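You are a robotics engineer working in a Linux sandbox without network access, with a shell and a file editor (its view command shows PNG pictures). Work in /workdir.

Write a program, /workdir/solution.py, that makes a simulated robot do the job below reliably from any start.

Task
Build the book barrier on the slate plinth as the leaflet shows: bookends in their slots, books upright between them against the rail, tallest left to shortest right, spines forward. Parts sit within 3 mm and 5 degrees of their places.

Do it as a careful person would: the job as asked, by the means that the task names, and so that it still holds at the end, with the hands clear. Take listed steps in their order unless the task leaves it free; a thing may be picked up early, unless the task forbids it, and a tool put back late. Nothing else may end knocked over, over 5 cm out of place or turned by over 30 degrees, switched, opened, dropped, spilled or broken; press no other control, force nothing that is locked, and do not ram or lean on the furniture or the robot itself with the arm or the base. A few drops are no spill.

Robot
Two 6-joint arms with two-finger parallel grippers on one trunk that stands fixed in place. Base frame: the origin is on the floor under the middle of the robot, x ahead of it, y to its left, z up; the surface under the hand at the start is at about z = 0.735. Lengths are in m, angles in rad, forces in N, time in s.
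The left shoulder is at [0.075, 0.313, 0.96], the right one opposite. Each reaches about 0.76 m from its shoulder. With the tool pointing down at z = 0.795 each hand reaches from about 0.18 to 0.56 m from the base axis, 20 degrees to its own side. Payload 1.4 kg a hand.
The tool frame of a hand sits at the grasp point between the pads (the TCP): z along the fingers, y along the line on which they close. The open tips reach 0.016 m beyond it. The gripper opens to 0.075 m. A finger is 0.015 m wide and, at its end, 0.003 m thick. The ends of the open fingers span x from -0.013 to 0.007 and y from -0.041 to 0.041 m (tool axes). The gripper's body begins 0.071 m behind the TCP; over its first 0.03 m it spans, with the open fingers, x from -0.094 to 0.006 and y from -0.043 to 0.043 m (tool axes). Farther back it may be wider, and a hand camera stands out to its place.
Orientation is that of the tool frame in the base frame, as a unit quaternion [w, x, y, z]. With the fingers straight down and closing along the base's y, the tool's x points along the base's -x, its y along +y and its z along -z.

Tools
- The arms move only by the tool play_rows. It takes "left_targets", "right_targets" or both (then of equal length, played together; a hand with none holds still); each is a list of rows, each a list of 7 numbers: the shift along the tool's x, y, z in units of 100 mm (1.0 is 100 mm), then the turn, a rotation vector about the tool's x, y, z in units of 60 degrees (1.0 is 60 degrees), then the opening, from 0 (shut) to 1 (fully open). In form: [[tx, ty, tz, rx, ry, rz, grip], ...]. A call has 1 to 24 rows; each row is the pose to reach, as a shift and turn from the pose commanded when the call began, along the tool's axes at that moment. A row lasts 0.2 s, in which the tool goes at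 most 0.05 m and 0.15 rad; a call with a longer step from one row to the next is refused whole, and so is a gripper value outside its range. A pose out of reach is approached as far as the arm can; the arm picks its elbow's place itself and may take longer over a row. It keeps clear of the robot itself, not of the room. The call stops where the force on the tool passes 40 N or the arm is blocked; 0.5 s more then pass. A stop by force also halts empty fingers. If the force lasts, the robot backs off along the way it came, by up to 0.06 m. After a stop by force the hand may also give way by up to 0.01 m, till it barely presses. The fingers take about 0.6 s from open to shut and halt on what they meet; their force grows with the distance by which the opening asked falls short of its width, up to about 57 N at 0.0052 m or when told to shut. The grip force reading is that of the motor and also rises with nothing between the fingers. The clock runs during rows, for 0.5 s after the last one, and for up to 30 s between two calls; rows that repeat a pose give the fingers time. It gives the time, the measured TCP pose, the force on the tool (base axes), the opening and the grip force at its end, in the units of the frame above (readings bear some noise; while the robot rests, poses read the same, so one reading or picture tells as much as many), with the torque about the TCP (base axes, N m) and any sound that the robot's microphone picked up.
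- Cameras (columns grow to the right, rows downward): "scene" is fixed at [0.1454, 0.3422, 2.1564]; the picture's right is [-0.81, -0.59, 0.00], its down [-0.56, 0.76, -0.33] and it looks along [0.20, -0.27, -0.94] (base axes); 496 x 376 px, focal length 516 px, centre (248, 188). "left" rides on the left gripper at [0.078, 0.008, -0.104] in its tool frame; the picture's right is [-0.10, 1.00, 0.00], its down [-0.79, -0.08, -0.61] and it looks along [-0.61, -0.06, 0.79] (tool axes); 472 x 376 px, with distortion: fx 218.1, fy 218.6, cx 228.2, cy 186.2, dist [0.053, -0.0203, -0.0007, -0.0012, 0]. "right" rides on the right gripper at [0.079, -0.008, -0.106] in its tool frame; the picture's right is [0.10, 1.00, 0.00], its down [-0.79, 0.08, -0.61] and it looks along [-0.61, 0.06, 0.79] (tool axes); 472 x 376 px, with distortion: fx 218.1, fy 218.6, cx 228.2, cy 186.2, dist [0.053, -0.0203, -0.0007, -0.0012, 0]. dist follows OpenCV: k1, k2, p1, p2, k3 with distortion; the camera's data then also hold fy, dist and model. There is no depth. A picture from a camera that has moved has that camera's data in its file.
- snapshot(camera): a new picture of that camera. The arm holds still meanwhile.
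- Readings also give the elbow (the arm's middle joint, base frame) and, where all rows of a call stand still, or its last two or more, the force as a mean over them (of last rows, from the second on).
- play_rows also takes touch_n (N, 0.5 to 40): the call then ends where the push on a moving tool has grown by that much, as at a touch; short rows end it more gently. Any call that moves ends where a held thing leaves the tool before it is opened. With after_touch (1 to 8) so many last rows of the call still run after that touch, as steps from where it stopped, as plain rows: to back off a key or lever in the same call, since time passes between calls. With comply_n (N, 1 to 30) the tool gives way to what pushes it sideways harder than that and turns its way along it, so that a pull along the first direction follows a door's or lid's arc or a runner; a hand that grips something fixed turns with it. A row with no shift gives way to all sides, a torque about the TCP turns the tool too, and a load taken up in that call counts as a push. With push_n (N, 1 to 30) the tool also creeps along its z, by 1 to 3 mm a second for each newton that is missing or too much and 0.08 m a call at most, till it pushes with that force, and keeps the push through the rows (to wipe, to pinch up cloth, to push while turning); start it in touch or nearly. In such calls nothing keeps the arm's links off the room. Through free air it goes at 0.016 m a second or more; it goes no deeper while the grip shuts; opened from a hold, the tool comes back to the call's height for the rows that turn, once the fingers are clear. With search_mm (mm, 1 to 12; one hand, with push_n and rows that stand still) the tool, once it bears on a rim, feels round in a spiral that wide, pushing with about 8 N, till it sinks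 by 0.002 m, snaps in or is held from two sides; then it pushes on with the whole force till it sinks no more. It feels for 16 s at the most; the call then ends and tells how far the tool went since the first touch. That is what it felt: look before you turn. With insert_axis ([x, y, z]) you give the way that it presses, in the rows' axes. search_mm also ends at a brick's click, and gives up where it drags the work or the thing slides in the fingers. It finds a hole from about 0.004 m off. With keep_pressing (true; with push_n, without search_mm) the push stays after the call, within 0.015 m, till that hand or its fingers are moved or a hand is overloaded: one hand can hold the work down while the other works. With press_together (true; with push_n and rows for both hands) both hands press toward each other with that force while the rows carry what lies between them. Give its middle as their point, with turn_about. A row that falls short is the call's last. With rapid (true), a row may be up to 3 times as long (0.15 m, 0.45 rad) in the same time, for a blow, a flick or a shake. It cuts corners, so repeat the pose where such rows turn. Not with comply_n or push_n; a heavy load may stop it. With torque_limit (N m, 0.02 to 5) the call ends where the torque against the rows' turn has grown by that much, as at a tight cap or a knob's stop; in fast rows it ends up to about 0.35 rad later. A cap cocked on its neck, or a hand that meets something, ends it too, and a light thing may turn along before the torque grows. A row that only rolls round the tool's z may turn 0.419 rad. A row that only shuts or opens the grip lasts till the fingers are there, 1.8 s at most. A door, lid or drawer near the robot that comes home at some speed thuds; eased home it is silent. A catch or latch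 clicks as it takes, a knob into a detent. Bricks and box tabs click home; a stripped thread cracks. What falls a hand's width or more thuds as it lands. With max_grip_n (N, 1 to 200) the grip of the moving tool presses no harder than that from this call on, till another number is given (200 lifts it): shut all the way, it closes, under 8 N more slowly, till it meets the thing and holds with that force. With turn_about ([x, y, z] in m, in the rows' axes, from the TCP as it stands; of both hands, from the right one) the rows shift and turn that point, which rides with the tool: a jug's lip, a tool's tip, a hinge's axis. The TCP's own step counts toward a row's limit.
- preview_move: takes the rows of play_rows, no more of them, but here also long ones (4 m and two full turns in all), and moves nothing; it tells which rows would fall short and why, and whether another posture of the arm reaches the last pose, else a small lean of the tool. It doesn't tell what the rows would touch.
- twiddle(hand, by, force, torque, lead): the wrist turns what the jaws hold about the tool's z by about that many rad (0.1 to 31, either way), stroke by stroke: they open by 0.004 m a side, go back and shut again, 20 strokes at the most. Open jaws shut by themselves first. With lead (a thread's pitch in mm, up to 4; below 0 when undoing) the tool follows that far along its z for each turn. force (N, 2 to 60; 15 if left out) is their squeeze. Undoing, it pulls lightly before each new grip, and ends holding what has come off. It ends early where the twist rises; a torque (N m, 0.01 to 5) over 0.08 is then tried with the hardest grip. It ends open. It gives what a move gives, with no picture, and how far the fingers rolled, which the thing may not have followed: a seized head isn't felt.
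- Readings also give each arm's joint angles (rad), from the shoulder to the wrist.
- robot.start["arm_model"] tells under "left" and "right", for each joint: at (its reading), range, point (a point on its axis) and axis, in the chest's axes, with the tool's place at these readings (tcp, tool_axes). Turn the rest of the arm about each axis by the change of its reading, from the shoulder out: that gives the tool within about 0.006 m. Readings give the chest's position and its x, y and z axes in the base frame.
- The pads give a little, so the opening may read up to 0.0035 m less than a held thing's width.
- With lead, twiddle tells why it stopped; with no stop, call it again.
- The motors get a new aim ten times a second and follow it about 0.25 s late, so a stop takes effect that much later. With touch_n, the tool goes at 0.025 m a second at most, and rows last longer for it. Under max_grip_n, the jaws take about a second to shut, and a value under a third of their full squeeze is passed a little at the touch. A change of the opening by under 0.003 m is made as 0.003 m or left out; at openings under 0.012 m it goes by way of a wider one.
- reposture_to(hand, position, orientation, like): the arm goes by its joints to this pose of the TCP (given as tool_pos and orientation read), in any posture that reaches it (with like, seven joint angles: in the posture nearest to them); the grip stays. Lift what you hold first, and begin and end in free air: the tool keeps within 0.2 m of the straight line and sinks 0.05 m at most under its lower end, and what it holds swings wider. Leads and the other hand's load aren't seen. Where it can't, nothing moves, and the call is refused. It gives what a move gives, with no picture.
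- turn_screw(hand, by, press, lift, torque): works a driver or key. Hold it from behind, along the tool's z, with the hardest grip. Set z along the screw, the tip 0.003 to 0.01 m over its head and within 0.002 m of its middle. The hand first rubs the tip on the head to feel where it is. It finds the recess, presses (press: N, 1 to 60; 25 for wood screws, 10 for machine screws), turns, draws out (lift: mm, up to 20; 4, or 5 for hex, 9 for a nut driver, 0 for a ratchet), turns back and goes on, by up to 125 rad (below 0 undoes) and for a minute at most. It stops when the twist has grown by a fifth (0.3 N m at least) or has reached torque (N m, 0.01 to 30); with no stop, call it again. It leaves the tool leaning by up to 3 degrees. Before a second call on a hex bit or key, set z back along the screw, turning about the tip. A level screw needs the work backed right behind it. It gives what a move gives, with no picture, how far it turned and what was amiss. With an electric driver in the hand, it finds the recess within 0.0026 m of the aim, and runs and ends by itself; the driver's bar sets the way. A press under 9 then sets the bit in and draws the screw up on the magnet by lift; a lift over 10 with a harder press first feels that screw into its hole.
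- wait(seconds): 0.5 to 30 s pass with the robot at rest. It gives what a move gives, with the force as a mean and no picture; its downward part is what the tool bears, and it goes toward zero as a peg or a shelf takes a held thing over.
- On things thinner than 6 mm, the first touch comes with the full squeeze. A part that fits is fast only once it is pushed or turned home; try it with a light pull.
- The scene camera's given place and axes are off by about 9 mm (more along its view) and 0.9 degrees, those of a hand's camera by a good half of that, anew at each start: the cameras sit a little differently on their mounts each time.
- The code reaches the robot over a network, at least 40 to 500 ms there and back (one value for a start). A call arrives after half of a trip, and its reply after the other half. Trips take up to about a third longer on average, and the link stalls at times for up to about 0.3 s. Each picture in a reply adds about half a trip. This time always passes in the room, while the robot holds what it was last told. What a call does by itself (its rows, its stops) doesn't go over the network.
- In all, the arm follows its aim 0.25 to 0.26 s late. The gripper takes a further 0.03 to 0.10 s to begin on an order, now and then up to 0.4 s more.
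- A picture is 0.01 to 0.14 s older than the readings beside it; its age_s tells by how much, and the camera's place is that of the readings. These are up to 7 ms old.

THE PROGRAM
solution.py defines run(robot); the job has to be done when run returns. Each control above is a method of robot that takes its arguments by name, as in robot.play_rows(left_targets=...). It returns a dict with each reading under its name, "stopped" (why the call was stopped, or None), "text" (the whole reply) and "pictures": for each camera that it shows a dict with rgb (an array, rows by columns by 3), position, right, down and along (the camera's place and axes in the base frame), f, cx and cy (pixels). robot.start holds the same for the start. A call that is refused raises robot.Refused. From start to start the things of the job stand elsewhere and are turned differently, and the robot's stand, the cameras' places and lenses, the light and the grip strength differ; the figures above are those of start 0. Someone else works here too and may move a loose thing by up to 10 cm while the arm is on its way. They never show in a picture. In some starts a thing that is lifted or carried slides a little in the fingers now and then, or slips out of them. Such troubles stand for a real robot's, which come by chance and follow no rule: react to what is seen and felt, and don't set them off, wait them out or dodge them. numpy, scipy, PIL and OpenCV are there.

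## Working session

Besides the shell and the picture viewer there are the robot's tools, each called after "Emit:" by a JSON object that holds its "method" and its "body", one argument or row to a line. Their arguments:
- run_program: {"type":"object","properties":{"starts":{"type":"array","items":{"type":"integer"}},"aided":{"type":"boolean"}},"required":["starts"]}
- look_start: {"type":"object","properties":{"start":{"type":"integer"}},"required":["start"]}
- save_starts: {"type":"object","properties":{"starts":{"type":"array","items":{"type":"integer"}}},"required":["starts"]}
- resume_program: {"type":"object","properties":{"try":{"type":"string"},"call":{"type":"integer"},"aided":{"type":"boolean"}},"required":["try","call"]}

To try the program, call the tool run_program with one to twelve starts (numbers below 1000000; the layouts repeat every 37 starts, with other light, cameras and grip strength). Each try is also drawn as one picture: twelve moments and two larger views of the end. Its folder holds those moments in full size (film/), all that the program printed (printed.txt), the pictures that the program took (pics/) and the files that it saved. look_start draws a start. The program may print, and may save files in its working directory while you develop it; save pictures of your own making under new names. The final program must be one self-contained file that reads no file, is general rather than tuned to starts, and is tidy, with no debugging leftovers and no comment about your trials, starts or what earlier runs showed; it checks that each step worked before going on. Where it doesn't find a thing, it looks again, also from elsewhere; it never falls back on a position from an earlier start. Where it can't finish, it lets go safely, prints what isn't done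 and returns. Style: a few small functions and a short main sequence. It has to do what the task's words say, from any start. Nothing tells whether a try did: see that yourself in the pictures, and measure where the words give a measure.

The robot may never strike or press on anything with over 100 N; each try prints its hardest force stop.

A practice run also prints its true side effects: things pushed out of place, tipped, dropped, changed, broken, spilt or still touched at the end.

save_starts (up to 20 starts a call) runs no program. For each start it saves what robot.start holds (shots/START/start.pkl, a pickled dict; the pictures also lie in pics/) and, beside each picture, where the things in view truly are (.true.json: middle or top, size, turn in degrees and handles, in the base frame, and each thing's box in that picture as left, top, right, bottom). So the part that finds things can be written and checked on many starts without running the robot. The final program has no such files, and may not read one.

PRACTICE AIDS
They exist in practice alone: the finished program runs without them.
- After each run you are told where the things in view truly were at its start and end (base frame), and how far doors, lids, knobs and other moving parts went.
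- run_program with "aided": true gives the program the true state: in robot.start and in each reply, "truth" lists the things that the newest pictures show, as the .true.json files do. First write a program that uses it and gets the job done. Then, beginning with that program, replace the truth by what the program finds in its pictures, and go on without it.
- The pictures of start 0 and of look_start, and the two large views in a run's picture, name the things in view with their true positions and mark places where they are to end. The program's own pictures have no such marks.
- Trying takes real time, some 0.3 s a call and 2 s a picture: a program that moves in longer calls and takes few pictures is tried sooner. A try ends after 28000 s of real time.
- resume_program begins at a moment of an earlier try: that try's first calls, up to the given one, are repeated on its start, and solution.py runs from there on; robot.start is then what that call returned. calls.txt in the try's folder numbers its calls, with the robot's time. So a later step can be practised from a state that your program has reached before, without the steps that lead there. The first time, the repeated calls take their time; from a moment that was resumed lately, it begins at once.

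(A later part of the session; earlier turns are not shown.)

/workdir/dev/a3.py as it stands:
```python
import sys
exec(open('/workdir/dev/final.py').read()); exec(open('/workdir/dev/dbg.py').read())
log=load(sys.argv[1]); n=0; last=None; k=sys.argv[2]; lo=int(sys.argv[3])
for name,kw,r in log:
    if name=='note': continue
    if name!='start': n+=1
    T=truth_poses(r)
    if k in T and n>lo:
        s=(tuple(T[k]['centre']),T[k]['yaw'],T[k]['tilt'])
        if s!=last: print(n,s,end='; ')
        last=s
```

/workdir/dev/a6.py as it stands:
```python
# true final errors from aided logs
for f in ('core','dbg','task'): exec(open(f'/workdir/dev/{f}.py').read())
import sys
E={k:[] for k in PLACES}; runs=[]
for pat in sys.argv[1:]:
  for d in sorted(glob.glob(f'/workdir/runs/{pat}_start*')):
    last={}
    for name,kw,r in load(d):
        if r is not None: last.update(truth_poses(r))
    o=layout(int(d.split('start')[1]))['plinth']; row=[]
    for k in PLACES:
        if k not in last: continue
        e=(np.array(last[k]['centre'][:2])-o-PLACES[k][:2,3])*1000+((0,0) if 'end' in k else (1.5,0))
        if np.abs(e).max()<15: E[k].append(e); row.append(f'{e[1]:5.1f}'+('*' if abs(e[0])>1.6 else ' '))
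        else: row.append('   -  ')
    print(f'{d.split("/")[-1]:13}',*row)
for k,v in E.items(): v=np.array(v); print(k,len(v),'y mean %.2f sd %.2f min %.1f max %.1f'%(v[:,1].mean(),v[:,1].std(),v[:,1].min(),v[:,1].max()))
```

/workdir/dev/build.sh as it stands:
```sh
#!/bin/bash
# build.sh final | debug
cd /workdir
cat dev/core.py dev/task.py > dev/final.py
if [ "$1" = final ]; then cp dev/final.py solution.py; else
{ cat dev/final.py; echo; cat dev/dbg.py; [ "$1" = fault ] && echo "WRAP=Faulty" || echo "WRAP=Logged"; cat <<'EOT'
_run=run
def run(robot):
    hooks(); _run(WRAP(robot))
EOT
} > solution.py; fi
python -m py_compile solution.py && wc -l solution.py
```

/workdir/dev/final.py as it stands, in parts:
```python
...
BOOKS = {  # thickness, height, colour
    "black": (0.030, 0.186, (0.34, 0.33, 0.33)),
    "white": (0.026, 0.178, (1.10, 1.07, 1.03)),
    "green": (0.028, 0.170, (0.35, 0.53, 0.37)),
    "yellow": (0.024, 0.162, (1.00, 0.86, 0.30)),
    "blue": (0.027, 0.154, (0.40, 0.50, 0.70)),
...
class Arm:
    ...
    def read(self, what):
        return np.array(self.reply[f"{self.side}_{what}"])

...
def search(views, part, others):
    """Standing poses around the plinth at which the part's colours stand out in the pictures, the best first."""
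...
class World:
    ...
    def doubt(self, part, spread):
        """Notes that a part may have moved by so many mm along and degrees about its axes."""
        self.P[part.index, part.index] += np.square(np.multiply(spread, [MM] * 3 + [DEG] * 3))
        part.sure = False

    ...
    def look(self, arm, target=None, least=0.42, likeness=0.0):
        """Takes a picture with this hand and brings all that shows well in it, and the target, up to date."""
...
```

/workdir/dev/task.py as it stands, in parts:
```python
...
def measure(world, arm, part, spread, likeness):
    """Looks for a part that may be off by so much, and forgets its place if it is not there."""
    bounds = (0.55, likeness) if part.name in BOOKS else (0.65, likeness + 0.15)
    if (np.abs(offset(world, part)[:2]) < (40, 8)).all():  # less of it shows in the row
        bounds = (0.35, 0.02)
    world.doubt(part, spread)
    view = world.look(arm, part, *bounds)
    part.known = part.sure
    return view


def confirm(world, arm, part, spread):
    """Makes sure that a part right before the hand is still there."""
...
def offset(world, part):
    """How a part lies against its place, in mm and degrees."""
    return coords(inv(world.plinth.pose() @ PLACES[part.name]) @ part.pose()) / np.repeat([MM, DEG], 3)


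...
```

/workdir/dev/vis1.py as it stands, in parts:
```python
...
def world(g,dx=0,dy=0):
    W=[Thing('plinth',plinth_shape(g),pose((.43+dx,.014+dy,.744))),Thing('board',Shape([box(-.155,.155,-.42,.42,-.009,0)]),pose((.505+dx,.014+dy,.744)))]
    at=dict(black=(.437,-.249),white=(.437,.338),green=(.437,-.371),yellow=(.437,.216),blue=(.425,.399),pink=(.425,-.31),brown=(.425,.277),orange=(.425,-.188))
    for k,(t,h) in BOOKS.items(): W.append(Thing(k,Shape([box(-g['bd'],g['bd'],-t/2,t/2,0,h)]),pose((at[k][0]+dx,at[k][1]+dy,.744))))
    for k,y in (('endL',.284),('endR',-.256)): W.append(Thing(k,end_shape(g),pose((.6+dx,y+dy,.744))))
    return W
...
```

View /workdir/runs/036_start83/v064.jpg

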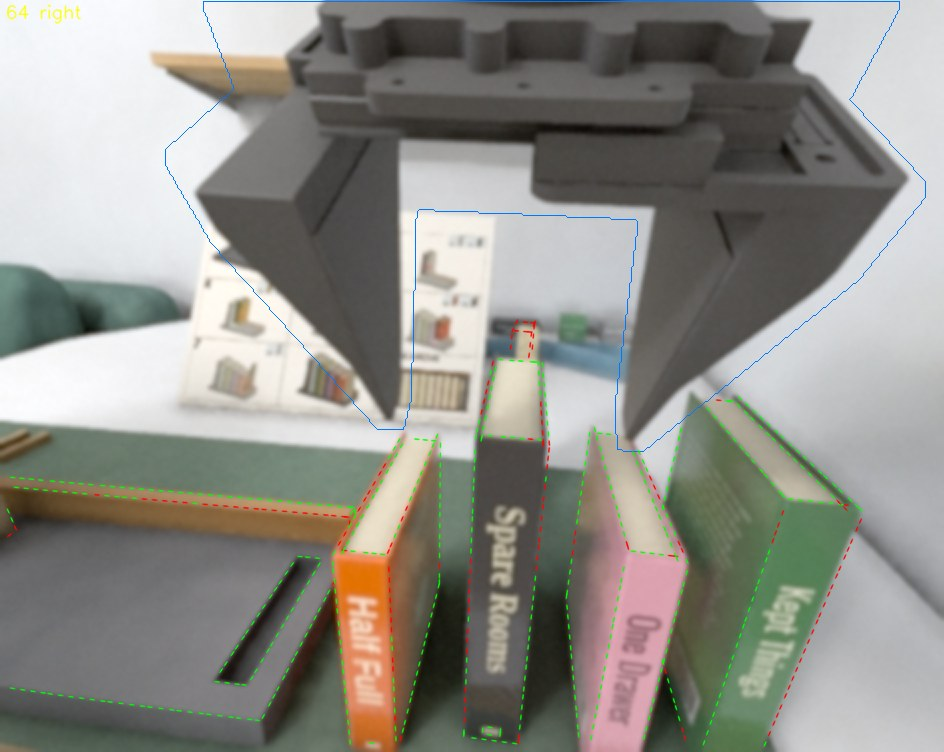

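```bash
cd /workdir && python - <<'EOF'
s=open('dev/task.py').read()
def rep(a,b):
    global s
    assert s.count(a)==1,(s.count(a),a)
    s=s.replace(a,b)
rep('''    bounds = (0.55, likeness) if part.name in BOOKS else (0.65, likeness + 0.15)
    if (np.abs(offset(world, part)[:2]) < (40, 8)).all():  # less of it shows in the row
        bounds = (0.35, 0.02)
    world.doubt(part, spread)
    view = world.look(arm, part, *bounds)
''','''    if (np.abs(offset(world, part)[:2]) < (40, 8)).all():  # less of it shows in the row
        least, likeness = 0.35, 0.02
    elif part.name in BOOKS:
        least = 0.44 if part.name == "black" else 0.55  # dark edges show less
    else:
        least, likeness = 0.65, likeness + 0.15
    world.doubt(part, spread)
    view = world.look(arm, part, least, likeness)
''')
open('dev/task.py','w').write(s)
EOF
dev/build.sh debug
```

```text
1350 solution.py
```

Emit:
{"method": "run_program", "body": {
  "starts": [85,86,87,88,89,90,91,92,93,94,95,96],
  "aided": true
}}

```text
start 85: the program ran to its end; ended at 790 s after 525 calls; force stops 0; side effects: none; picture: runs/037_start85/film.png
truly, at the start (base frame, m): granite bookend middle [0.6, 0.334, 0.826], turned -90.0 degrees; granite bookend middle [0.6, -0.206, 0.826], turned -90.0 degrees; black pocket book middle [0.437, -0.199, 0.837], turned -90.0 degrees; white pocket book middle [0.437, 0.388, 0.833], turned -90.0 degrees; green pocket book middle [0.437, -0.321, 0.829], turned -90.0 degrees; yellow pocket book middle [0.437, 0.266, 0.825], turned -90.0 degrees; blue pocket book middle [0.425, 0.449, 0.821], turned -90.0 degrees; pink pocket book middle [0.425, -0.26, 0.817], turned -90.0 degrees; brown pocket book middle [0.425, 0.327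, 0.813], turned -90.0 degrees; orange pocket book middle [0.425, -0.138, 0.809], turned -90.0 degrees; slate plinth middle [0.43, 0.064, 0.77], turned -90.0 degrees; old mobile phone middle [0.376, 0.209, 0.619], turned 0.0 degrees; green project board middle [0.505, 0.064, 0.745], turned -90.0 degrees; label feeder middle [0.458, 0.41, 0.646], turned 0.0 degrees; small brown board middle [0.458, 0.299, 0.604], turned 0.0 degrees
truly, at the end (base frame, m): granite bookend middle [0.425, 0.183, 0.837], turned -90.0 degrees; granite bookend middle [0.425, -0.056, 0.837], turned -90.0 degrees; black pocket book middle [0.428, 0.159, 0.861], turned -90.0 degrees; white pocket book middle [0.428, 0.129, 0.857], turned -90.0 degrees; green pocket book middle [0.428, 0.102, 0.853], turned -90.0 degrees; yellow pocket book middle [0.428, 0.075, 0.849], turned -90.0 degrees; blue pocket book middle [0.428, 0.046, 0.845], turned -90.0 degrees; pink pocket book middle [0.428, 0.019, 0.841], turned -90.0 degrees; brown pocket book middle [0.428, -0.006, 0.837], turned -90.0 degrees; orange pocket book middle [0.428, -0.033, 0.833], turned -90.0 degrees; label feeder middle [0.458, 0.41, 0.646], turned 0.0 degrees; slate plinth middle [0.43, 0.064, 0.77], turned -90.0 degrees; old mobile phone middle [0.376, 0.209, 0.619], turned 0.0 degrees
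The barrier stands; all parts are in place.

start 86: the program ran to its end; ended at 727 s after 497 calls; force stops 0; side effects: none; picture: runs/037_start86/film.png
truly, at the start (base frame, m): granite bookend middle [0.6, 0.334, 0.826], turned -90.0 degrees; granite bookend middle [0.6, -0.206, 0.826], turned -90.0 degrees; black pocket book middle [0.437, -0.199, 0.837], turned -90.0 degrees; white pocket book middle [0.437, 0.388, 0.833], turned -90.0 degrees; green pocket book middle [0.437, -0.321, 0.829], turned -90.0 degrees; yellow pocket book middle [0.437, 0.266, 0.825], turned -90.0 degrees; blue pocket book middle [0.425, 0.449, 0.821], turned -90.0 degrees; pink pocket book middle [0.425, -0.26, 0.817], turned -90.0 degrees; brown pocket book middle [0.425, 0.327, 0.813], turned -90.0 degrees; orange pocket book middle [0.425, -0.138, 0.809], turned -90.0 degrees
truly, at the end (base frame, m): granite bookend middle [0.425, 0.184, 0.837], turned -90.0 degrees; granite bookend middle [0.425, -0.055, 0.837], turned -90.0 degrees; black pocket book middle [0.428, 0.158, 0.861], turned -90.0 degrees; white pocket book middle [0.428, 0.129, 0.857], turned -90.0 degrees; green pocket book middle [0.428, 0.101, 0.853], turned -90.0 degrees; yellow pocket book middle [0.428, 0.074, 0.849], turned -90.0 degrees; blue pocket book middle [0.428, 0.047, 0.845], turned -90.0 degrees; pink pocket book middle [0.428, 0.02, 0.841], turned -90.0 degrees; brown pocket book middle [0.428, -0.006, 0.837], turned -90.0 degrees; orange pocket book middle [0.428, -0.032, 0.833], turned -90.0 degrees; slate plinth middle [0.43, 0.064, 0.77], turned -90.0 degrees
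truly, parts that move: brown shipping box left bottom flap turns from 90 (shut) to 0 (open) degrees: 0 at the start, 0 to 0 on the way, 0 at the end; brown shipping box front bottom flap turns from 90 (shut) to 0 (open) degrees: 0 at the start, 0 to 0 on the way, 0 at the end
The barrier stands; all parts are in place.

start 87: the program ran to its end; ended at 716 s after 460 calls; force stops 0; side effects: none; picture: runs/037_start87/film.png
truly, at the start (base frame, m): granite bookend middle [0.65, 0.284, 0.826], turned -90.0 degrees; granite bookend middle [0.65, -0.256, 0.826], turned -90.0 degrees; black pocket book middle [0.487, -0.249, 0.837], turned -90.0 degrees; white pocket book middle [0.487, 0.338, 0.833], turned -90.0 degrees; green pocket book middle [0.487, -0.371, 0.829], turned -90.0 degrees; yellow pocket book middle [0.487, 0.216, 0.825], turned -90.0 degrees; blue pocket book middle [0.475, 0.399, 0.821], turned -90.0 degrees; pink pocket book middle [0.475, -0.31, 0.817], turned -90.0 degrees; brown pocket book middle [0.475, 0.277, 0.813], turned -90.0 degrees; orange pocket book middle [0.475, -0.188, 0.809], turned -90.0 degrees; brown shipping box back bottom flap middle [0.411, -0.291, 0.612], turned to 0.0 degrees (shut 90.0, open 0.0)
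truly, at the end (base frame, m): granite bookend middle [0.475, 0.133, 0.837], turned -90.0 degrees; granite bookend middle [0.475, -0.105, 0.837], turned -90.0 degrees; black pocket book middle [0.478, 0.108, 0.861], turned -90.0 degrees; white pocket book middle [0.478, 0.079, 0.857], turned -90.0 degrees; green pocket book middle [0.478, 0.051, 0.853], turned -90.0 degrees; yellow pocket book middle [0.478, 0.025, 0.849], turned -90.0 degrees; blue pocket book middle [0.478, -0.003, 0.845], turned -90.0 degrees; pink pocket book middle [0.478, -0.029, 0.841], turned -90.0 degrees; brown pocket book middle [0.478, -0.055, 0.837], turned -90.0 degrees; orange pocket book middle [0.478, -0.082, 0.833], turned -90.0 degrees
truly, parts that move: brown shipping box back bottom flap turns from 90 (shut) to 0 (open) degrees: 0 at the start, 0 to 0 on the way, 0 at the end; brown shipping box left bottom flap turns from 90 (shut) to 0 (open) degrees: 0 at the start, 0 to 0 on the way, 0 at the end; brown shipping box front bottom flap turns from 90 (shut) to 0 (open) degrees: 0 at the start, 0 to 0 on the way, 0 at the end
The barrier stands; all parts are in place.

start 88: the program ran to its end; ended at 983 s after 589 calls; force stops 0; side effects: none; picture: runs/037_start88/film.png
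truly, at the start (base frame, m): granite bookend middle [0.6, 0.284, 0.826], turned -90.0 degrees; granite bookend middle [0.6, -0.256, 0.826], turned -90.0 degrees; black pocket book middle [0.437, -0.249, 0.837], turned -90.0 degrees; white pocket book middle [0.437, 0.338, 0.833], turned -90.0 degrees; green pocket book middle [0.437, -0.371, 0.829], turned -90.0 degrees; yellow pocket book middle [0.437, 0.216, 0.825], turned -90.0 degrees; blue pocket book middle [0.425, 0.399, 0.821], turned -90.0 degrees; pink pocket book middle [0.425, -0.31, 0.817], turned -90.0 degrees; brown pocket book middle [0.425, 0.277, 0.813], turned -90.0 degrees; orange pocket book middle [0.425, -0.188, 0.809], turned -90.0 degrees
truly, at the end (base frame, m): granite bookend middle [0.425, 0.134, 0.837], turned -90.0 degrees; granite bookend middle [0.425, -0.105, 0.837], turned -90.0 degrees; black pocket book middle [0.428, 0.108, 0.861], turned -90.0 degrees; white pocket book middle [0.428, 0.08, 0.857], turned -90.0 degrees; green pocket book middle [0.428, 0.053, 0.853], turned -90.0 degrees; yellow pocket book middle [0.428, 0.026, 0.849], turned -90.0 degrees; blue pocket book middle [0.428, -0.004, 0.845], turned -90.0 degrees; pink pocket book middle [0.428, -0.029, 0.841], turned -90.0 degrees; brown pocket book middle [0.428, -0.055, 0.837], turned -90.0 degrees; orange pocket book middle [0.428, -0.082, 0.833], turned -90.0 degrees
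truly, parts that move: brown shipping box left bottom flap turns from 90 (shut) to 0 (open) degrees: 0 at the start, 0 to 0 on the way, 0 at the end
Starting over with the left bookend: stopped in row 3 (left hand): the held thing left the tool; the commanded pose is now the measured one.
The barrier stands; all parts are in place.

start 89: the program ran to its end; ended at 923 s after 601 calls; force stops 0; side effects: none; picture: runs/037_start89/film.png
truly, at the start (base frame, m): granite bookend middle [0.6, 0.334, 0.826], turned -90.0 degrees; granite bookend middle [0.6, -0.206, 0.826], turned -90.0 degrees; black pocket book middle [0.437, -0.199, 0.837], turned -90.0 degrees; white pocket book middle [0.437, 0.388, 0.833], turned -90.0 degrees; green pocket book middle [0.437, -0.321, 0.829], turned -90.0 degrees; yellow pocket book middle [0.437, 0.266, 0.825], turned -90.0 degrees; blue pocket book middle [0.425, 0.449, 0.821], turned -90.0 degrees; pink pocket book middle [0.425, -0.26, 0.817], turned -90.0 degrees; brown pocket book middle [0.425, 0.327, 0.813], turned -90.0 degrees; orange pocket book middle [0.425, -0.138, 0.809], turned -90.0 degrees
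truly, at the end (base frame, m): granite bookend middle [0.425, 0.184, 0.837], turned -90.0 degrees; granite bookend middle [0.426, -0.056, 0.837], turned -90.0 degrees; black pocket book middle [0.428, 0.159, 0.861], turned -90.0 degrees; white pocket book middle [0.428, 0.13, 0.857], turned -90.0 degrees; green pocket book middle [0.428, 0.102, 0.853], turned -90.0 degrees; yellow pocket book middle [0.428, 0.073, 0.849], turned -90.0 degrees; blue pocket book middle [0.428, 0.048, 0.845], turned -90.0 degrees; pink pocket book middle [0.428, 0.021, 0.841], turned -90.0 degrees; brown pocket book middle [0.428, -0.005, 0.837], turned -90.0 degrees; orange pocket book middle [0.428, -0.033, 0.833], turned -90.0 degrees; slate plinth middle [0.43, 0.064, 0.77], turned -90.0 degrees
truly, parts that move: brown shipping box left bottom flap turns from 90 (shut) to 0 (open) degrees: 0 at the start, 0 to 0 on the way, 0 at the end; brown shipping box front bottom flap turns from 90 (shut) to 0 (open) degrees: 0 at the start, 0 to 0 on the way, 0 at the end
Starting over with the pink: stopped in row 13 (right hand): the held thing left the tool; the commanded pose is now the measured one.
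The barrier stands; all parts are in place.

start 90: the program ran to its end; ended at 756 s after 527 calls; force stops 0; side effects: none; picture: runs/037_start90/film.png
truly, at the start (base frame, m): granite bookend middle [0.65, 0.284, 0.826], turned -90.0 degrees; granite bookend middle [0.65, -0.256, 0.826], turned -90.0 degrees; black pocket book middle [0.487, -0.249, 0.837], turned -90.0 degrees; white pocket book middle [0.487, 0.338, 0.833], turned -90.0 degrees; green pocket book middle [0.487, -0.371, 0.829], turned -90.0 degrees; yellow pocket book middle [0.487, 0.216, 0.825], turned -90.0 degrees; blue pocket book middle [0.475, 0.399, 0.821], turned -90.0 degrees; pink pocket book middle [0.475, -0.31, 0.817], turned -90.0 degrees; brown pocket book middle [0.475, 0.277, 0.813], turned -90.0 degrees; orange pocket book middle [0.475, -0.188, 0.809], turned -90.0 degrees; brown shipping box back bottom flap middle [0.411, -0.291, 0.612], turned to 0.0 degrees (shut 90.0, open 0.0)
truly, at the end (base frame, m): granite bookend middle [0.475, 0.134, 0.837], turned -90.0 degrees; granite bookend middle [0.475, -0.105, 0.837], turned -90.0 degrees; black pocket book middle [0.478, 0.107, 0.861], turned -90.0 degrees; white pocket book middle [0.478, 0.079, 0.857], turned -90.0 degrees; green pocket book middle [0.478, 0.052, 0.853], turned -90.0 degrees; yellow pocket book middle [0.478, 0.024, 0.849], turned -90.0 degrees; blue pocket book middle [0.478, -0.003, 0.845], turned -90.0 degrees; pink pocket book middle [0.478, -0.029, 0.841], turned -90.0 degrees; brown pocket book middle [0.478, -0.055, 0.837], turned -90.0 degrees; orange pocket book middle [0.478, -0.081, 0.833], turned -90.0 degrees; brown shipping box back bottom flap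 middle [0.411, -0.291, 0.612], turned to 0.0 degrees (shut 90.0, open 0.0)
truly, parts that move: brown shipping box back bottom flap turns from 90 (shut) to 0 (open) degrees: 0 at the start, 0 to 0 on the way, 0 at the end; brown shipping box left bottom flap turns from 90 (shut) to 0 (open) degrees: 0 at the start, 0 to 0 on the way, 0 at the end; brown shipping box front bottom flap turns from 90 (shut) to 0 (open) degrees: 0 at the start, 0 to 0 on the way, 0 at the end
The barrier stands; all parts are in place.

start 91: the program ran to its end; ended at 933 s after 555 calls; force stops 0; side effects: none; picture: runs/037_start91/film.png
truly, at the start (base frame, m): granite bookend middle [0.6, 0.334, 0.826], turned -90.0 degrees; granite bookend middle [0.6, -0.206, 0.826], turned -90.0 degrees; black pocket book middle [0.437, -0.199, 0.837], turned -90.0 degrees; white pocket book middle [0.437, 0.388, 0.833], turned -90.0 degrees; green pocket book middle [0.437, -0.321, 0.829], turned -90.0 degrees; yellow pocket book middle [0.437, 0.266, 0.825], turned -90.0 degrees; blue pocket book middle [0.425, 0.449, 0.821], turned -90.0 degrees; pink pocket book middle [0.425, -0.26, 0.817], turned -90.0 degrees; brown pocket book middle [0.425, 0.327, 0.813], turned -90.0 degrees; orange pocket book middle [0.425, -0.138, 0.809], turned -90.0 degrees
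truly, at the end (base frame, m): granite bookend middle [0.425, 0.184, 0.837], turned -90.0 degrees; granite bookend middle [0.425, -0.055, 0.837], turned -90.0 degrees; black pocket book middle [0.428, 0.159, 0.861], turned -90.0 degrees; white pocket book middle [0.428, 0.129, 0.857], turned -90.0 degrees; green pocket book middle [0.428, 0.102, 0.853], turned -90.0 degrees; yellow pocket book middle [0.428, 0.076, 0.849], turned -90.0 degrees; blue pocket book middle [0.428, 0.047, 0.845], turned -90.0 degrees; pink pocket book middle [0.428, 0.02, 0.841], turned -90.0 degrees; brown pocket book middle [0.428, -0.005, 0.837], turned -90.0 degrees; orange pocket book middle [0.428, -0.032, 0.833], turned -90.0 degrees; slate plinth middle [0.43, 0.064, 0.77], turned -90.0 degrees
truly, parts that move: brown shipping box left bottom flap turns from 90 (shut) to 0 (open) degrees: 0 at the start, 0 to 0 on the way, 0 at the end; brown shipping box front bottom flap turns from 90 (shut) to 0 (open) degrees: 0 at the start, 0 to 0 on the way, 0 at the end
The barrier stands; all parts are in place.

start 92: the program ran to its end; ended at 905 s after 574 calls; force stops 0; side effects: none; picture: runs/037_start92/film.png
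truly, at the start (base frame, m): granite bookend middle [0.6, 0.334, 0.826], turned -90.0 degrees; granite bookend middle [0.6, -0.206, 0.826], turned -90.0 degrees; black pocket book middle [0.437, -0.199, 0.837], turned -90.0 degrees; white pocket book middle [0.437, 0.388, 0.833], turned -90.0 degrees; green pocket book middle [0.437, -0.321, 0.829], turned -90.0 degrees; yellow pocket book middle [0.437, 0.266, 0.825], turned -90.0 degrees; blue pocket book middle [0.425, 0.449, 0.821], turned -90.0 degrees; pink pocket book middle [0.425, -0.26, 0.817], turned -90.0 degrees; brown pocket book middle [0.425, 0.327, 0.813], turned -90.0 degrees; orange pocket book middle [0.425, -0.138, 0.809], turned -90.0 degrees
truly, at the end (base frame, m): granite bookend middle [0.425, 0.184, 0.837], turned -90.0 degrees; granite bookend middle [0.425, -0.055, 0.837], turned -90.0 degrees; black pocket book middle [0.428, 0.159, 0.861], turned -90.0 degrees; white pocket book middle [0.428, 0.129, 0.857], turned -90.0 degrees; green pocket book middle [0.428, 0.102, 0.853], turned -90.0 degrees; yellow pocket book middle [0.428, 0.074, 0.849], turned -91.0 degrees; blue pocket book middle [0.428, 0.047, 0.845], turned -90.0 degrees; pink pocket book middle [0.428, 0.022, 0.841], turned -90.0 degrees; brown pocket book middle [0.428, -0.006, 0.837], turned -90.0 degrees; orange pocket book middle [0.428, -0.033, 0.833], turned -90.0 degrees; slate plinth middle [0.43, 0.064, 0.77], turned -90.0 degrees
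truly, parts that move: brown shipping box left bottom flap turns from 90 (shut) to 0 (open) degrees: 0 at the start, 0 to 0 on the way, 0 at the end; brown shipping box front bottom flap turns from 90 (shut) to 0 (open) degrees: 0 at the start, 0 to 0 on the way, 0 at the end
Starting over with the left bookend: the left bookend is not where it was.
Starting over with the black: the black has slipped in the fingers.
Starting over with the white: stopped in row 11 (left hand): the held thing left the tool; the commanded pose is now the measured one.
The barrier stands; all parts are in place.

start 93: the program ran to its end; ended at 1085 s after 667 calls; force stops 0; side effects: none; picture: runs/037_start93/film.png
truly, at the start (base frame, m): granite bookend middle [0.65, 0.284, 0.826], turned -90.0 degrees; granite bookend middle [0.65, -0.256, 0.826], turned -90.0 degrees; black pocket book middle [0.487, -0.249, 0.837], turned -90.0 degrees; white pocket book middle [0.487, 0.338, 0.833], turned -90.0 degrees; green pocket book middle [0.487, -0.371, 0.829], turned -90.0 degrees; yellow pocket book middle [0.487, 0.216, 0.825], turned -90.0 degrees; blue pocket book middle [0.475, 0.399, 0.821], turned -90.0 degrees; pink pocket book middle [0.475, -0.31, 0.817], turned -90.0 degrees; brown pocket book middle [0.475, 0.277, 0.813], turned -90.0 degrees; orange pocket book middle [0.475, -0.188, 0.809], turned -90.0 degrees; brown shipping box back bottom flap middle [0.411, -0.291, 0.612], turned to 0.0 degrees (shut 90.0, open 0.0)
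truly, at the end (base frame, m): granite bookend middle [0.475, 0.133, 0.837], turned -90.0 degrees; granite bookend middle [0.475, -0.105, 0.837], turned -90.0 degrees; black pocket book middle [0.478, 0.108, 0.861], turned -90.0 degrees; white pocket book middle [0.478, 0.079, 0.857], turned -90.0 degrees; green pocket book middle [0.478, 0.052, 0.853], turned -90.0 degrees; yellow pocket book middle [0.478, 0.026, 0.849], turned -90.0 degrees; blue pocket book middle [0.478, -0.002, 0.845], turned -90.0 degrees; pink pocket book middle [0.478, -0.028, 0.841], turned -90.0 degrees; brown pocket book middle [0.478, -0.056, 0.837], turned -90.0 degrees; orange pocket book middle [0.478, -0.083, 0.833], turned -90.0 degrees
truly, parts that move: brown shipping box back bottom flap turns from 90 (shut) to 0 (open) degrees: 0 at the start, 0 to 0 on the way, 0 at the end; brown shipping box left bottom flap turns from 90 (shut) to 0 (open) degrees: 0 at the start, 0 to 0 on the way, 0 at the end; brown shipping box front bottom flap turns from 90 (shut) to 0 (open) degrees: 0 at the start, 0 to 0 on the way, 0 at the end
Starting over with the green: the green book is not at the rail.
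The barrier stands; all parts are in place.

start 94: the program ran to its end; ended at 752 s after 514 calls; force stops 0; side effects: none; picture: runs/037_start94/film.png
truly, at the start (base frame, m): granite bookend middle [0.6, 0.334, 0.826], turned -90.0 degrees; granite bookend middle [0.6, -0.206, 0.826], turned -90.0 degrees; black pocket book middle [0.437, -0.199, 0.837], turned -90.0 degrees; white pocket book middle [0.437, 0.388, 0.833], turned -90.0 degrees; green pocket book middle [0.437, -0.321, 0.829], turned -90.0 degrees; yellow pocket book middle [0.437, 0.266, 0.825], turned -90.0 degrees; blue pocket book middle [0.425, 0.449, 0.821], turned -90.0 degrees; pink pocket book middle [0.425, -0.26, 0.817], turned -90.0 degrees; brown pocket book middle [0.425, 0.327, 0.813], turned -90.0 degrees; orange pocket book middle [0.425, -0.138, 0.809], turned -90.0 degrees; label feeder middle [0.458, 0.41, 0.646], turned 0.0 degrees
truly, at the end (base frame, m): granite bookend middle [0.425, 0.183, 0.837], turned -90.0 degrees; granite bookend middle [0.425, -0.055, 0.837], turned -90.0 degrees; black pocket book middle [0.428, 0.159, 0.861], turned -90.0 degrees; white pocket book middle [0.428, 0.129, 0.857], turned -90.0 degrees; green pocket book middle [0.428, 0.101, 0.853], turned -90.0 degrees; yellow pocket book middle [0.428, 0.074, 0.849], turned -90.0 degrees; blue pocket book middle [0.428, 0.046, 0.845], turned -90.0 degrees; pink pocket book middle [0.428, 0.021, 0.841], turned -90.0 degrees; brown pocket book middle [0.428, -0.006, 0.837], turned -90.0 degrees; orange pocket book middle [0.428, -0.033, 0.833], turned -90.0 degrees; label feeder middle [0.458, 0.41, 0.646], turned 0.0 degrees; slate plinth middle [0.43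, 0.064, 0.77], turned -90.0 degrees; old mobile phone middle [0.376, 0.209, 0.619], turned 0.0 degrees
truly, parts that move: brown shipping box left bottom flap turns from 90 (shut) to 0 (open) degrees: 0 at the start, 0 to 0 on the way, 0 at the end; brown shipping box front bottom flap turns from 90 (shut) to 0 (open) degrees: 0 at the start, 0 to 0 on the way, 0 at the end
The barrier stands; all parts are in place.

start 95: the program ran to its end; ended at 990 s after 599 calls; force stops 0; side effects: none; picture: runs/037_start95/film.png
truly, at the start (base frame, m): granite bookend middle [0.65, 0.284, 0.826], turned -90.0 degrees; granite bookend middle [0.65, -0.256, 0.826], turned -90.0 degrees; black pocket book middle [0.487, -0.249, 0.837], turned -90.0 degrees; white pocket book middle [0.487, 0.338, 0.833], turned -90.0 degrees; green pocket book middle [0.487, -0.371, 0.829], turned -90.0 degrees; yellow pocket book middle [0.487, 0.216, 0.825], turned -90.0 degrees; blue pocket book middle [0.475, 0.399, 0.821], turned -90.0 degrees; pink pocket book middle [0.475, -0.31, 0.817], turned -90.0 degrees; brown pocket book middle [0.475, 0.277, 0.813], turned -90.0 degrees; orange pocket book middle [0.475, -0.188, 0.809], turned -90.0 degrees; brown shipping box back bottom flap middle [0.411, -0.291, 0.612], turned to 0.0 degrees (shut 90.0, open 0.0)
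truly, at the end (base frame, m): granite bookend middle [0.476, 0.133, 0.837], turned -90.0 degrees; granite bookend middle [0.475, -0.105, 0.837], turned -90.0 degrees; black pocket book middle [0.478, 0.108, 0.861], turned -90.0 degrees; white pocket book middle [0.478, 0.08, 0.857], turned -90.0 degrees; green pocket book middle [0.478, 0.053, 0.853], turned -90.0 degrees; yellow pocket book middle [0.478, 0.024, 0.849], turned -90.0 degrees; blue pocket book middle [0.478, -0.003, 0.845], turned -90.0 degrees; pink pocket book middle [0.478, -0.029, 0.841], turned -90.0 degrees; brown pocket book middle [0.478, -0.055, 0.837], turned -90.0 degrees; orange pocket book middle [0.478, -0.082, 0.833], turned -90.0 degrees
truly, parts that move: brown shipping box back bottom flap turns from 90 (shut) to 0 (open) degrees: 0 at the start, 0 to 0 on the way, 0 at the end; brown shipping box left bottom flap turns from 90 (shut) to 0 (open) degrees: 0 at the start, 0 to 0 on the way, 0 at the end; brown shipping box left wall turns from 90 (shut) to 0 (open) degrees: 2 at the start, 2 to 2 on the way, 2 at the end; brown shipping box front bottom flap turns from 90 (shut) to 0 (open) degrees: 0 at the start, 0 to 0 on the way, 0 at the end
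The barrier stands; all parts are in place.

start 96: the program ran to its end; ended at 801 s after 566 calls; force stops 0; side effects: none; picture: runs/037_start96/film.png
truly, at the start (base frame, m): granite bookend middle [0.65, 0.334, 0.826], turned -90.0 degrees; granite bookend middle [0.65, -0.206, 0.826], turned -90.0 degrees; black pocket book middle [0.487, -0.199, 0.837], turned -90.0 degrees; white pocket book middle [0.487, 0.388, 0.833], turned -90.0 degrees; green pocket book middle [0.487, -0.321, 0.829], turned -90.0 degrees; yellow pocket book middle [0.487, 0.266, 0.825], turned -90.0 degrees; blue pocket book middle [0.475, 0.449, 0.821], turned -90.0 degrees; pink pocket book middle [0.475, -0.26, 0.817], turned -90.0 degrees; brown pocket book middle [0.475, 0.327, 0.813], turned -90.0 degrees; orange pocket book middle [0.475, -0.138, 0.809], turned -90.0 degrees; brown shipping box back bottom flap middle [0.411, -0.241, 0.612], turned to 0.0 degrees (shut 90.0, open 0.0)
truly, at the end (base frame, m): granite bookend middle [0.475, 0.184, 0.837], turned -90.0 degrees; granite bookend middle [0.475, -0.055, 0.837], turned -90.0 degrees; black pocket book middle [0.478, 0.159, 0.861], turned -90.0 degrees; white pocket book middle [0.478, 0.13, 0.857], turned -90.0 degrees; green pocket book middle [0.478, 0.102, 0.853], turned -90.0 degrees; yellow pocket book middle [0.478, 0.074, 0.849], turned -90.0 degrees; blue pocket book middle [0.478, 0.047, 0.845], turned -90.0 degrees; pink pocket book middle [0.478, 0.022, 0.841], turned -90.0 degrees; brown pocket book middle [0.478, -0.006, 0.837], turned -90.0 degrees; orange pocket book middle [0.478, -0.032, 0.833], turned -90.0 degrees; label feeder middle [0.508, 0.41, 0.646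], turned 0.0 degrees; slate plinth middle [0.48, 0.064, 0.77], turned -90.0 degrees
truly, parts that move: brown shipping box back bottom flap turns from 90 (shut) to 0 (open) degrees: 0 at the start, 0 to 0 on the way, 0 at the end; brown shipping box left bottom flap turns from 90 (shut) to 0 (open) degrees: 0 at the start, 0 to 0 on the way, 0 at the end; brown shipping box left wall turns from 90 (shut) to 0 (open) degrees: 2 at the start, 2 to 2 on the way, 2 at the end; brown shipping box front bottom flap turns from 90 (shut) to 0 (open) degrees: 0 at the start, 0 to 0 on the way, 0 at the end
The barrier stands; all parts are in place.
```

```bash
cd /workdir && python dev/a6.py 037; n=$(grep -n "is not where it was" runs/037_start92/notes.txt | head -1 | cut -d: -f1); sed -n "$((n-10)),$((n))p" runs/037_start92/notes.txt | cut -c1-200; n=$(grep -n "not at the rail" runs/037_start93/notes.txt | head -1 | cut -d: -f1); sed -n "$((n-20)),$((n+22))p" runs/037_start93/notes.txt | cut -c1-200
```

```text
037_start85    -0.4    0.8    0.0    1.2    1.4   -0.9   -1.2    0.0   -0.3   -0.6 
037_start86     0.6   -0.2    0.0    0.2    0.4    0.1   -0.2    0.0    0.7    0.4 
037_start87    -0.4   -0.2    0.0    0.2    1.4    0.1    0.8    1.0    0.7    0.4 
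037_start88     0.6   -0.2    1.0    2.2    2.4   -0.9    0.8    1.0    0.7    0.4 
037_start89     0.6    0.8    1.0    1.2   -0.6    1.1    0.8    1.0   -0.3   -0.6 
037_start90     0.6   -1.2    0.0    1.2    0.4    0.1    0.8    1.0    1.7    0.4 
037_start91     0.6    0.8    0.0    1.2    2.4    0.1   -0.2    1.0    0.7    0.4 
037_start92     0.6    0.8    0.0    1.2    0.4    0.1    1.8    0.0   -0.3    0.4 
037_start93    -0.4   -0.2    0.0    1.2    2.4    1.1    1.8    0.0   -0.3    0.4 
037_start94    -0.4    0.8    0.0    0.2    0.4   -0.9    0.8    0.0   -0.3    0.4 
037_start95    -0.4   -0.2    1.0    2.2    0.4    0.1    0.8    1.0    0.7    0.4 
037_start96     0.6    0.8    1.0    1.2    0.4    0.1    1.8    0.0    0.7    0.4 
left bookend 12 y mean 0.18 sd 0.49 min -0.4 max 0.6
black 12 y mean 0.22 sd 0.64 min -1.2 max 0.8
white 12 y mean 0.33 sd 0.47 min 0.0 max 1.0
green 12 y mean 1.12 sd 0.64 min 0.2 max 2.2
yellow 12 y mean 0.98 sd 0.95 min -0.6 max 2.4
blue 12 y mean 0.02 sd 0.64 min -0.9 max 1.1
pink 12 y mean 0.72 sd 0.86 min -1.2 max 1.8
brown 12 y mean 0.50 sd 0.50 min 0.0 max 1.0
orange 12 y mean 0.37 sd 0.62 min -0.3 max 1.7
right bookend 12 y mean 0.23 sd 0.37 min -0.6 max 0.4
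#23 l at [453.7 305.9 973.3] err [-1.  -0.9  1.2] [-0.   0.2 -0.3] F [-1.  -0.8 -0.2] g 0.0751
#24 l at [560.2 284.1 956.3] err [0.1 1.1 2.3] [ 0.1 -0.2 -0.2] F [-0.8  0.6 -0.2] g 0.0751
#25 look left placed=True whie:42/0.83/0.30 lefd:104/0.89/0.89
      left bookend: est [172.8 271.9  82.5] rot [ 0.   0.  -0.3]  true [170. 270.  82.] yaw 0.0 tilt 0  diff [2.8 1.9 0.5]
>> grip_end left bookend
#26 l at [571.7 328.8 952.3] err [ 0.2 -1.7 -1.7] [-0.   0.2  0.2] F [0.5 0.  0.4] g 0.0751
#27 l at [573.1 328.  917.9] err [ 1.5 -2.4  3.9] [ 0.  -0.6  0. ] F [1.7 0.8 2. ] g 0.0751
#28 l at [571.7 330.2 915. ] err [ 0.1 -0.2  1. ] [ 0.1 -0.2  0.3] F [-0.7 -0.9 -0.3] g 0.0751
#29 look left placed=False lefd:123/0.61/0.75?
      left bookend: est [172.8 271.9  82.5] rot [ 0.   0.  -0.3]  true [170. 270.  82.] yaw 0.0 tilt 0  diff [2.8 1.9 0.5]
!! grip_end the left bookend is not where it was
#239 look right placed=True plih:192/0.56/0.43 blak:54/0.85/0.26 whie:26/0.89/0.16 gren:102/0.74/0.18 yelw:132/0.73/0.59 bron:75/0.72/0.26 orae:51/0.72/0.60 lefd:27/0.69/0.45 rigd:44/0.66/0.40
      off green [-35.7   0.3   0.    0.    0.    0.2]
      green: est [-35.7  37.1 109. ] rot [0.  0.  0.2]  true [-37.  37. 109.] yaw 0.0 tilt 0  diff [1.3 0.1 0. ]
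>> line_up green
>> push green
#240 r at [357.8  49.2 873.7] err [-0.   0.4 -2.3] [ 0.   0.2 -0. ] F [ 1.3  0.5 -1.1] g 0.0117
#241 r at [358.1  49.  875.6] err [ 0.3  0.3 -0.4] [ 0.1  0.2 -0.1] F [ 0.4  1.2 -0.3] g 0.0117
#242 r at [369.   48.9 877.9] err [ 0.2 -0.4  1.9] [ 0.2 -0.3 -0.2] F [-2.4 -0.4 -0.2] g 0.0117
#243 r at [358.3  50.2 877.6] err [ 0.8  0.8 -2.4] [-0.3  0.3  0.3] F [ 0.9  0.  -0.2] g 0.0117
#244 look right placed=True plih:193/0.60/0.43 blak:69/0.85/0.18 whie:33/0.95/0.20 gren:61/0.83/0.29 yelw:136/0.76/0.62 bron:44/0.36/0.14 orae:52/0.70/0.57 lefd:31/0.71/0.44 rigd:44/0.74/0.34
      off green [-30.3   0.    0.    0.    0.   -0.2]
      green: est [-30.3  36.8 109. ] rot [ 0.   0.  -0.2]  true [-31.  37. 109.] yaw 0.0 tilt 0  diff [ 0.7 -0.2  0. ]
>> push green
#245 r at [361.9  51.2 879.2] err [-1.3  2.1  3.2] [ 0.2 -0.2  0.2] F [0.5 1.7 0.8] g 0.0117
#246 r at [364.1  49.1 877.3] err [0.9 0.  1.3] [ 0.3 -0.1 -0.1] F [ 0.1 -0.1  0.5] g 0.0117
#247 r at [399.5  50.8 877.1] err [-3.   1.7  1.1] [-0.2  0.5  0.2] F [-2.3  1.8  0.3] g 0.0117
#248 r at [388.4  48.2 878.8] err [ 1.9 -0.8 -1.2] [-0.2  0.3  0.1] F [ 0.6  0.1 -0.7] g 0.0117
#249 look right placed=True plih:210/0.63/0.49 blak:92/0.86/0.25 whie:72/0.83/0.43 gren:64/0.39/0.34 yelw:158/0.74/0.64 bron:12/0.37/0.04 orae:37/0.82/0.66 lefd:30/0.66/0.40 rigd:52/0.72/0.43
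      off green [-3.2  0.1  0.   0.   0.  -0. ]
      green: est [ -3.2  36.9 109. ] rot [ 0.  0. -0.]  true [ -2.  37. 109.] yaw 0.0 tilt 0  diff [-1.2 -0.1  0. ]
PRINT Starting over with the green: the green book is not at the rail.
#250 r at [388.4  49.3 982.3] err [-0.   1.5 -3.9] [-0.6  0.5  0.1] F [ 0.   0.3 -0.2] g 0.0117
#251 r at [ 301.  -379.6 1030.1] err [1.  0.4 0.1] [ 0.1 -0.1 -0.2] F [-0.4  0.4 -1. ] g 0.0746
>> inspect green
#252 l at [380.7  50.4 993.9] err [-1.7  0.8  0.9] [-0.  -0.1 -0.1] F [-1.9  0.3 -0.7] g 0.075
#253 look left placed=True plih:128/0.90/0.52 blak:82/0.82/0.36 whie:114/0.71/0.37 gren:111/0.55/0.54 yelw:132/0.66/0.69 bron:63/0.90/0.43 orae:119/0.79/0.48 lefd:27/0.75/0.62 rigd:59/0.73/0.63
      off green [-0.7  0.1  0.   0.   0.  -0.3]
      green: est [ -0.7  36.9 109. ] rot [ 0.   0.  -0.3]  true [ -2.  37. 109.] yaw 0.0 tilt 0  diff [ 1.3 -0.1  0. ]
#254 l at [386.2  49.3 988.9] err [-0.6 -0.2 -1.3] [-0.2  0.4 -0.1] F [ 0.1  0.1 -0.2] g 0.075
#255 l at [386.1  47.9 890.5] err [-0.7 -1.6  2.5] [-0.3 -0.1 -0.1] F [0.1 0.3 0.6] g 0.0439
#256 look left placed=True plih:192/0.84/0.50 blak:85/0.86/0.28 whie:95/0.67/0.34 gren:108/0.55/0.28 yelw:137/0.65/0.68 orae:64/0.80/0.30 lefd:39/0.78/0.57 rigd:50/0.76/0.43
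      off green [-0.1  0.   0.   0.   0.  -0.3]
      green: est [ -0.1  36.8 109. ] rot [ 0.   0.  -0.3]  true [ -2.  37. 109.] yaw 0.0 tilt 0  diff [ 1.9 -0.2  0. ]
>> push green
#257 l at [390.8  48.6 876.9] err [-2.6 -0.8  0.9] [ 0.2  0.1 -0.1] F [-1.3  0.1  0.3] g 0.0119
#258 l at [393.8  48.3 877.3] err [ 0.4 -1.1  1.3] [-0.5 -0.4 -0.1] F [ 0.5 -1.4  0.9] g 0.0119
#259 l at [398.1  48.3 874.7] err [-4.4 -0.8 -1.3] [ 0.2  0.1 -0.2] F [-2.6 -0.3  0.5] g 0.0119
#260 l at [386.   48.1 879.6] err [-0.4 -0.9 -0.4] [-0.1  0.2 -0.4] F [ 1.6 -2.8 -0.6] g 0.0119
#261 look left placed=True plih:208/0.82/0.55 blak:96/0.87/0.29 whie:78/0.70/0.40 gren:58/0.59/0.50 yelw:121/0.78/0.71 orae:65/0.68/0.22 lefd:37/0.79/0.70 rigd:51/0.78/0.35
      off green [-0.5  0.5  0.   0.   0.  -0. ]
      green: est [ -0.5  37.3 109. ] rot [ 0.  0. -0.]  true [ -2.  37. 109.] yaw 0.0 tilt 0  diff [1.5 0.3 0. ]
== done green [ 0.   0.5  0.   0.   0.  -0. ] cpu 76 wall 590
checkpoint green at call 261
```

```bash
cd /workdir && for s in 88 91 93 95; do echo "== $s"; grep "== done\|== review" runs/037_start$s/notes.txt | grep "green\|yellow\|white" | cut -c1-70; for b in green yellow; do python dev/a3.py runs/037_start$s $b 100 | tr ';' '\n' | grep "0.85[0-9]\|0.849" | tail -7 | tr -d '\n' | sed 's/[()]//g' | cut -c1-420; echo; done; done
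```

```text
== 88
== done white [-0.   0.3  0.   0.   0.   0. ] cpu 64 wall 505
== done green [-0.   0.1  0.   0.   0.   0. ] cpu 76 wall 590
== done yellow [0.  2.1 0.  0.  0.  0. ] cpu 111 wall 850
== review white [-0.4  1.1  0.   0.   0.  -0.1] True 117 0.6
== review green [-0.6  1.5  0.   0.   0.   0.2] True 100 0.63
== review yellow [-0.5  2.2  0.   0.   0.  -0.5] True 96 0.6
 240 0.392, 0.051, 0.856, -89.0, 0 241 0.391, 0.051, 0.853, -89.0, 0 247 0.397, 0.051, 0.853, -90.0, 0 252 0.428, 0.052, 0.853, -90.0, 0 253 0.428, 0.051, 0.853, -90.0, 0 283 0.428, 0.052, 0.853, -90.0, 0 350 0.428, 0.053, 0.853, -90.0, 0

 353 0.395, 0.026, 0.852, -89.0, 0 354 0.393, 0.026, 0.849, -90.0, 0 357 0.394, 0.023, 0.851, -89.0, 0 358 0.394, 0.024, 0.849, -90.0, 1 360 0.394, 0.025, 0.849, -90.0, 0 366 0.399, 0.025, 0.849, -90.0, 0 373 0.428, 0.026, 0.849, -90.0, 0

== 91
== done white [-0.  -0.4  0.  -0.   0.  -0. ] cpu 58 wall 442
== done green [ 0.   0.4  0.   0.   0.  -0. ] cpu 70 wall 545
== done yellow [ 0.   1.5  0.   0.  -0.  -0. ] cpu 95 wall 746
== review white [-0.3  1.   0.   0.   0.   0. ] True 114 0.68
== review green [-0.5  1.   0.   0.   0.  -0.2] True 101 0.54
== review yellow [-0.5  2.   0.   0.   0.  -0.4] True 93 0.63
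 219 0.395, 0.101, 0.853, -89.0, 0 220 0.395, 0.102, 0.853, -90.0, 0 228 0.399, 0.102, 0.853, -90.0, 0 233 0.428, 0.102, 0.853, -90.0, 0 234 0.428, 0.101, 0.853, -90.0, 0 279 0.428, 0.102, 0.853, -90.0, 0

 303 0.402, 0.074, 0.849, -90.0, 1 308 0.394, 0.074, 0.849, -89.0, 0 309 0.395, 0.074, 0.849, -89.0, 0 311 0.395, 0.075, 0.849, -89.0, 0 316 0.402, 0.075, 0.849, -90.0, 0 320 0.428, 0.075, 0.849, -90.0, 0 545 0.428, 0.076, 0.849, -90.0, 0

== 93
== done white [ 0.   0.3  0.   0.   0.  -0. ] cpu 60 wall 455
== done green [ 0.   0.5  0.   0.   0.  -0. ] cpu 76 wall 590
== done yellow [0.  0.3 0.  0.  0.  0. ] cpu 96 wall 731
== review white [-0.3  0.3 -0.   0.   0.  -0.3] True 114 0.71
== review green [-0.5  1.3 -0.   0.   0.   0.1] True 102 0.54
== review yellow [-0.6  1.5 -0.   0.   0.  -0.3] True 94 0.67
 233 0.442, 0.049, 0.859, -90.0, 0 234 0.444, 0.051, 0.853, -90.0, 0 235 0.443, 0.052, 0.853, -90.0, 0 237 0.443, 0.051, 0.853, -90.0, 0 242 0.449, 0.051, 0.853, -90.0, 0 247 0.478, 0.051, 0.853, -90.0, 0 305 0.478, 0.052, 0.853, -90.0, 0

 311 0.441, 0.024, 0.849, -90.0, 0 315 0.446, 0.024, 0.849, -90.0, 0 320 0.479, 0.024, 0.849, -90.0, 0 321 0.478, 0.024, 0.849, -90.0, 0 367 0.478, 0.025, 0.849, -90.0, 0 397 0.478, 0.026, 0.849, -89.0, 0 415 0.478, 0.026, 0.849, -90.0, 0

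== 95
== done white [ 0.  -0.2  0.   0.   0.   0. ] cpu 67 wall 496
== done green [ 0.   0.5  0.   0.   0.  -0. ] cpu 99 wall 681
== done yellow [-0.  -0.7  0.   0.   0.   0. ] cpu 128 wall 889
== review white [-0.4  0.5  0.   0.   0.  -0. ] True 112 0.63
== review green [-0.8  1.7  0.   0.   0.  -0.1] True 104 0.85
== review yellow [-0.6 -0.2  0.   0.   0.  -0.5] True 97 0.68
 252 0.444, 0.052, 0.853, -90.0, 0 257 0.478, 0.052, 0.853, -90.0, 0 304 0.478, 0.053, 0.853, -90.0, 0 306 0.478, 0.052, 0.853, -90.0, 0 307 0.478, 0.053, 0.853, -90.0, 0 320 0.478, 0.052, 0.853, -90.0, 0 322 0.478, 0.053, 0.853, -90.0, 0

 328 0.447, 0.021, 0.856, -90.0, 0 329 0.446, 0.023, 0.851, -90.0, 0 330 0.446, 0.024, 0.849, -90.0, 0 336 0.453, 0.024, 0.849, -90.0, 0 342 0.478, 0.024, 0.849, -90.0, 0 588 0.478, 0.025, 0.849, -90.0, 1 589 0.478, 0.024, 0.849, -90.0, 0
```

```bash
cd /workdir && cat dev/a6.py; cat > dev/a21.py <<'EOF'
import re,glob,numpy as np,sys
names="black white green yellow blue pink brown orange".split()
D={k:[] for k in names}
for p in sorted(glob.glob('runs/0[23]*_start*/notes.txt')):
    if int(p[5:8])<int(sys.argv[1]): continue
    t=open(p).read()
    for k in names:
        a=re.search(r'== done '+k+r' \[(.*?)\]',t); b=re.search(r'== review '+k+r' \[(.*?)\]',t)
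        if a and b: D[k].append((float(a[1].split()[1]),float(b[1].split()[1])))
for k in names:
    d=np.array(D[k]); print(f'{k:7s} n={len(d)} done {d[:,0].mean():.2f}±{d[:,0].std():.2f} [{d[:,0].min()},{d[:,0].max()}]  review {d[:,1].mean():.2f}±{d[:,1].std():.2f} [{d[:,1].min()},{d[:,1].max()}]')
EOF
python dev/a21.py 26
```

```text
# true final errors from aided logs
for f in ('core','dbg','task'): exec(open(f'/workdir/dev/{f}.py').read())
import sys
E={k:[] for k in PLACES}; runs=[]
for pat in sys.argv[1:]:
  for d in sorted(glob.glob(f'/workdir/runs/{pat}_start*')):
    last={}
    for name,kw,r in load(d):
        if r is not None: last.update(truth_poses(r))
    o=layout(int(d.split('start')[1]))['plinth']; row=[]
    for k in PLACES:
        if k not in last: continue
        e=(np.array(last[k]['centre'][:2])-o-PLACES[k][:2,3])*1000+((0,0) if 'end' in k else (1.5,0))
        if np.abs(e).max()<15: E[k].append(e); row.append(f'{e[1]:5.1f}'+('*' if abs(e[0])>1.6 else ' '))
        else: row.append('   -  ')
    print(f'{d.split("/")[-1]:13}',*row)
for k,v in E.items(): v=np.array(v); print(k,len(v),'y mean %.2f sd %.2f min %.1f max %.1f'%(v[:,1].mean(),v[:,1].std(),v[:,1].min(),v[:,1].max()))
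black   n=67 done -0.59±0.64 [-3.3,0.4]  review -0.22±0.82 [-2.6,1.3]
white   n=67 done -0.09±0.66 [-1.7,1.3]  review 0.29±0.69 [-1.2,1.8]
green   n=67 done -0.10±0.59 [-1.4,1.2]  review 0.54±0.77 [-1.4,2.1]
yellow  n=67 done 0.12±0.65 [-1.3,2.1]  review 0.75±0.68 [-0.9,2.3]
blue    n=67 done -0.49±0.72 [-2.2,1.3]  review -0.09±0.74 [-1.9,1.9]
pink    n=67 done -0.36±0.51 [-1.9,0.7]  review 0.49±0.77 [-2.2,2.0]
brown   n=67 done 0.01±0.83 [-2.2,1.8]  review 1.05±1.10 [-1.2,3.1]
orange  n=67 done -0.61±0.57 [-3.6,0.9]  review -0.00±0.59 [-1.3,1.3]
```

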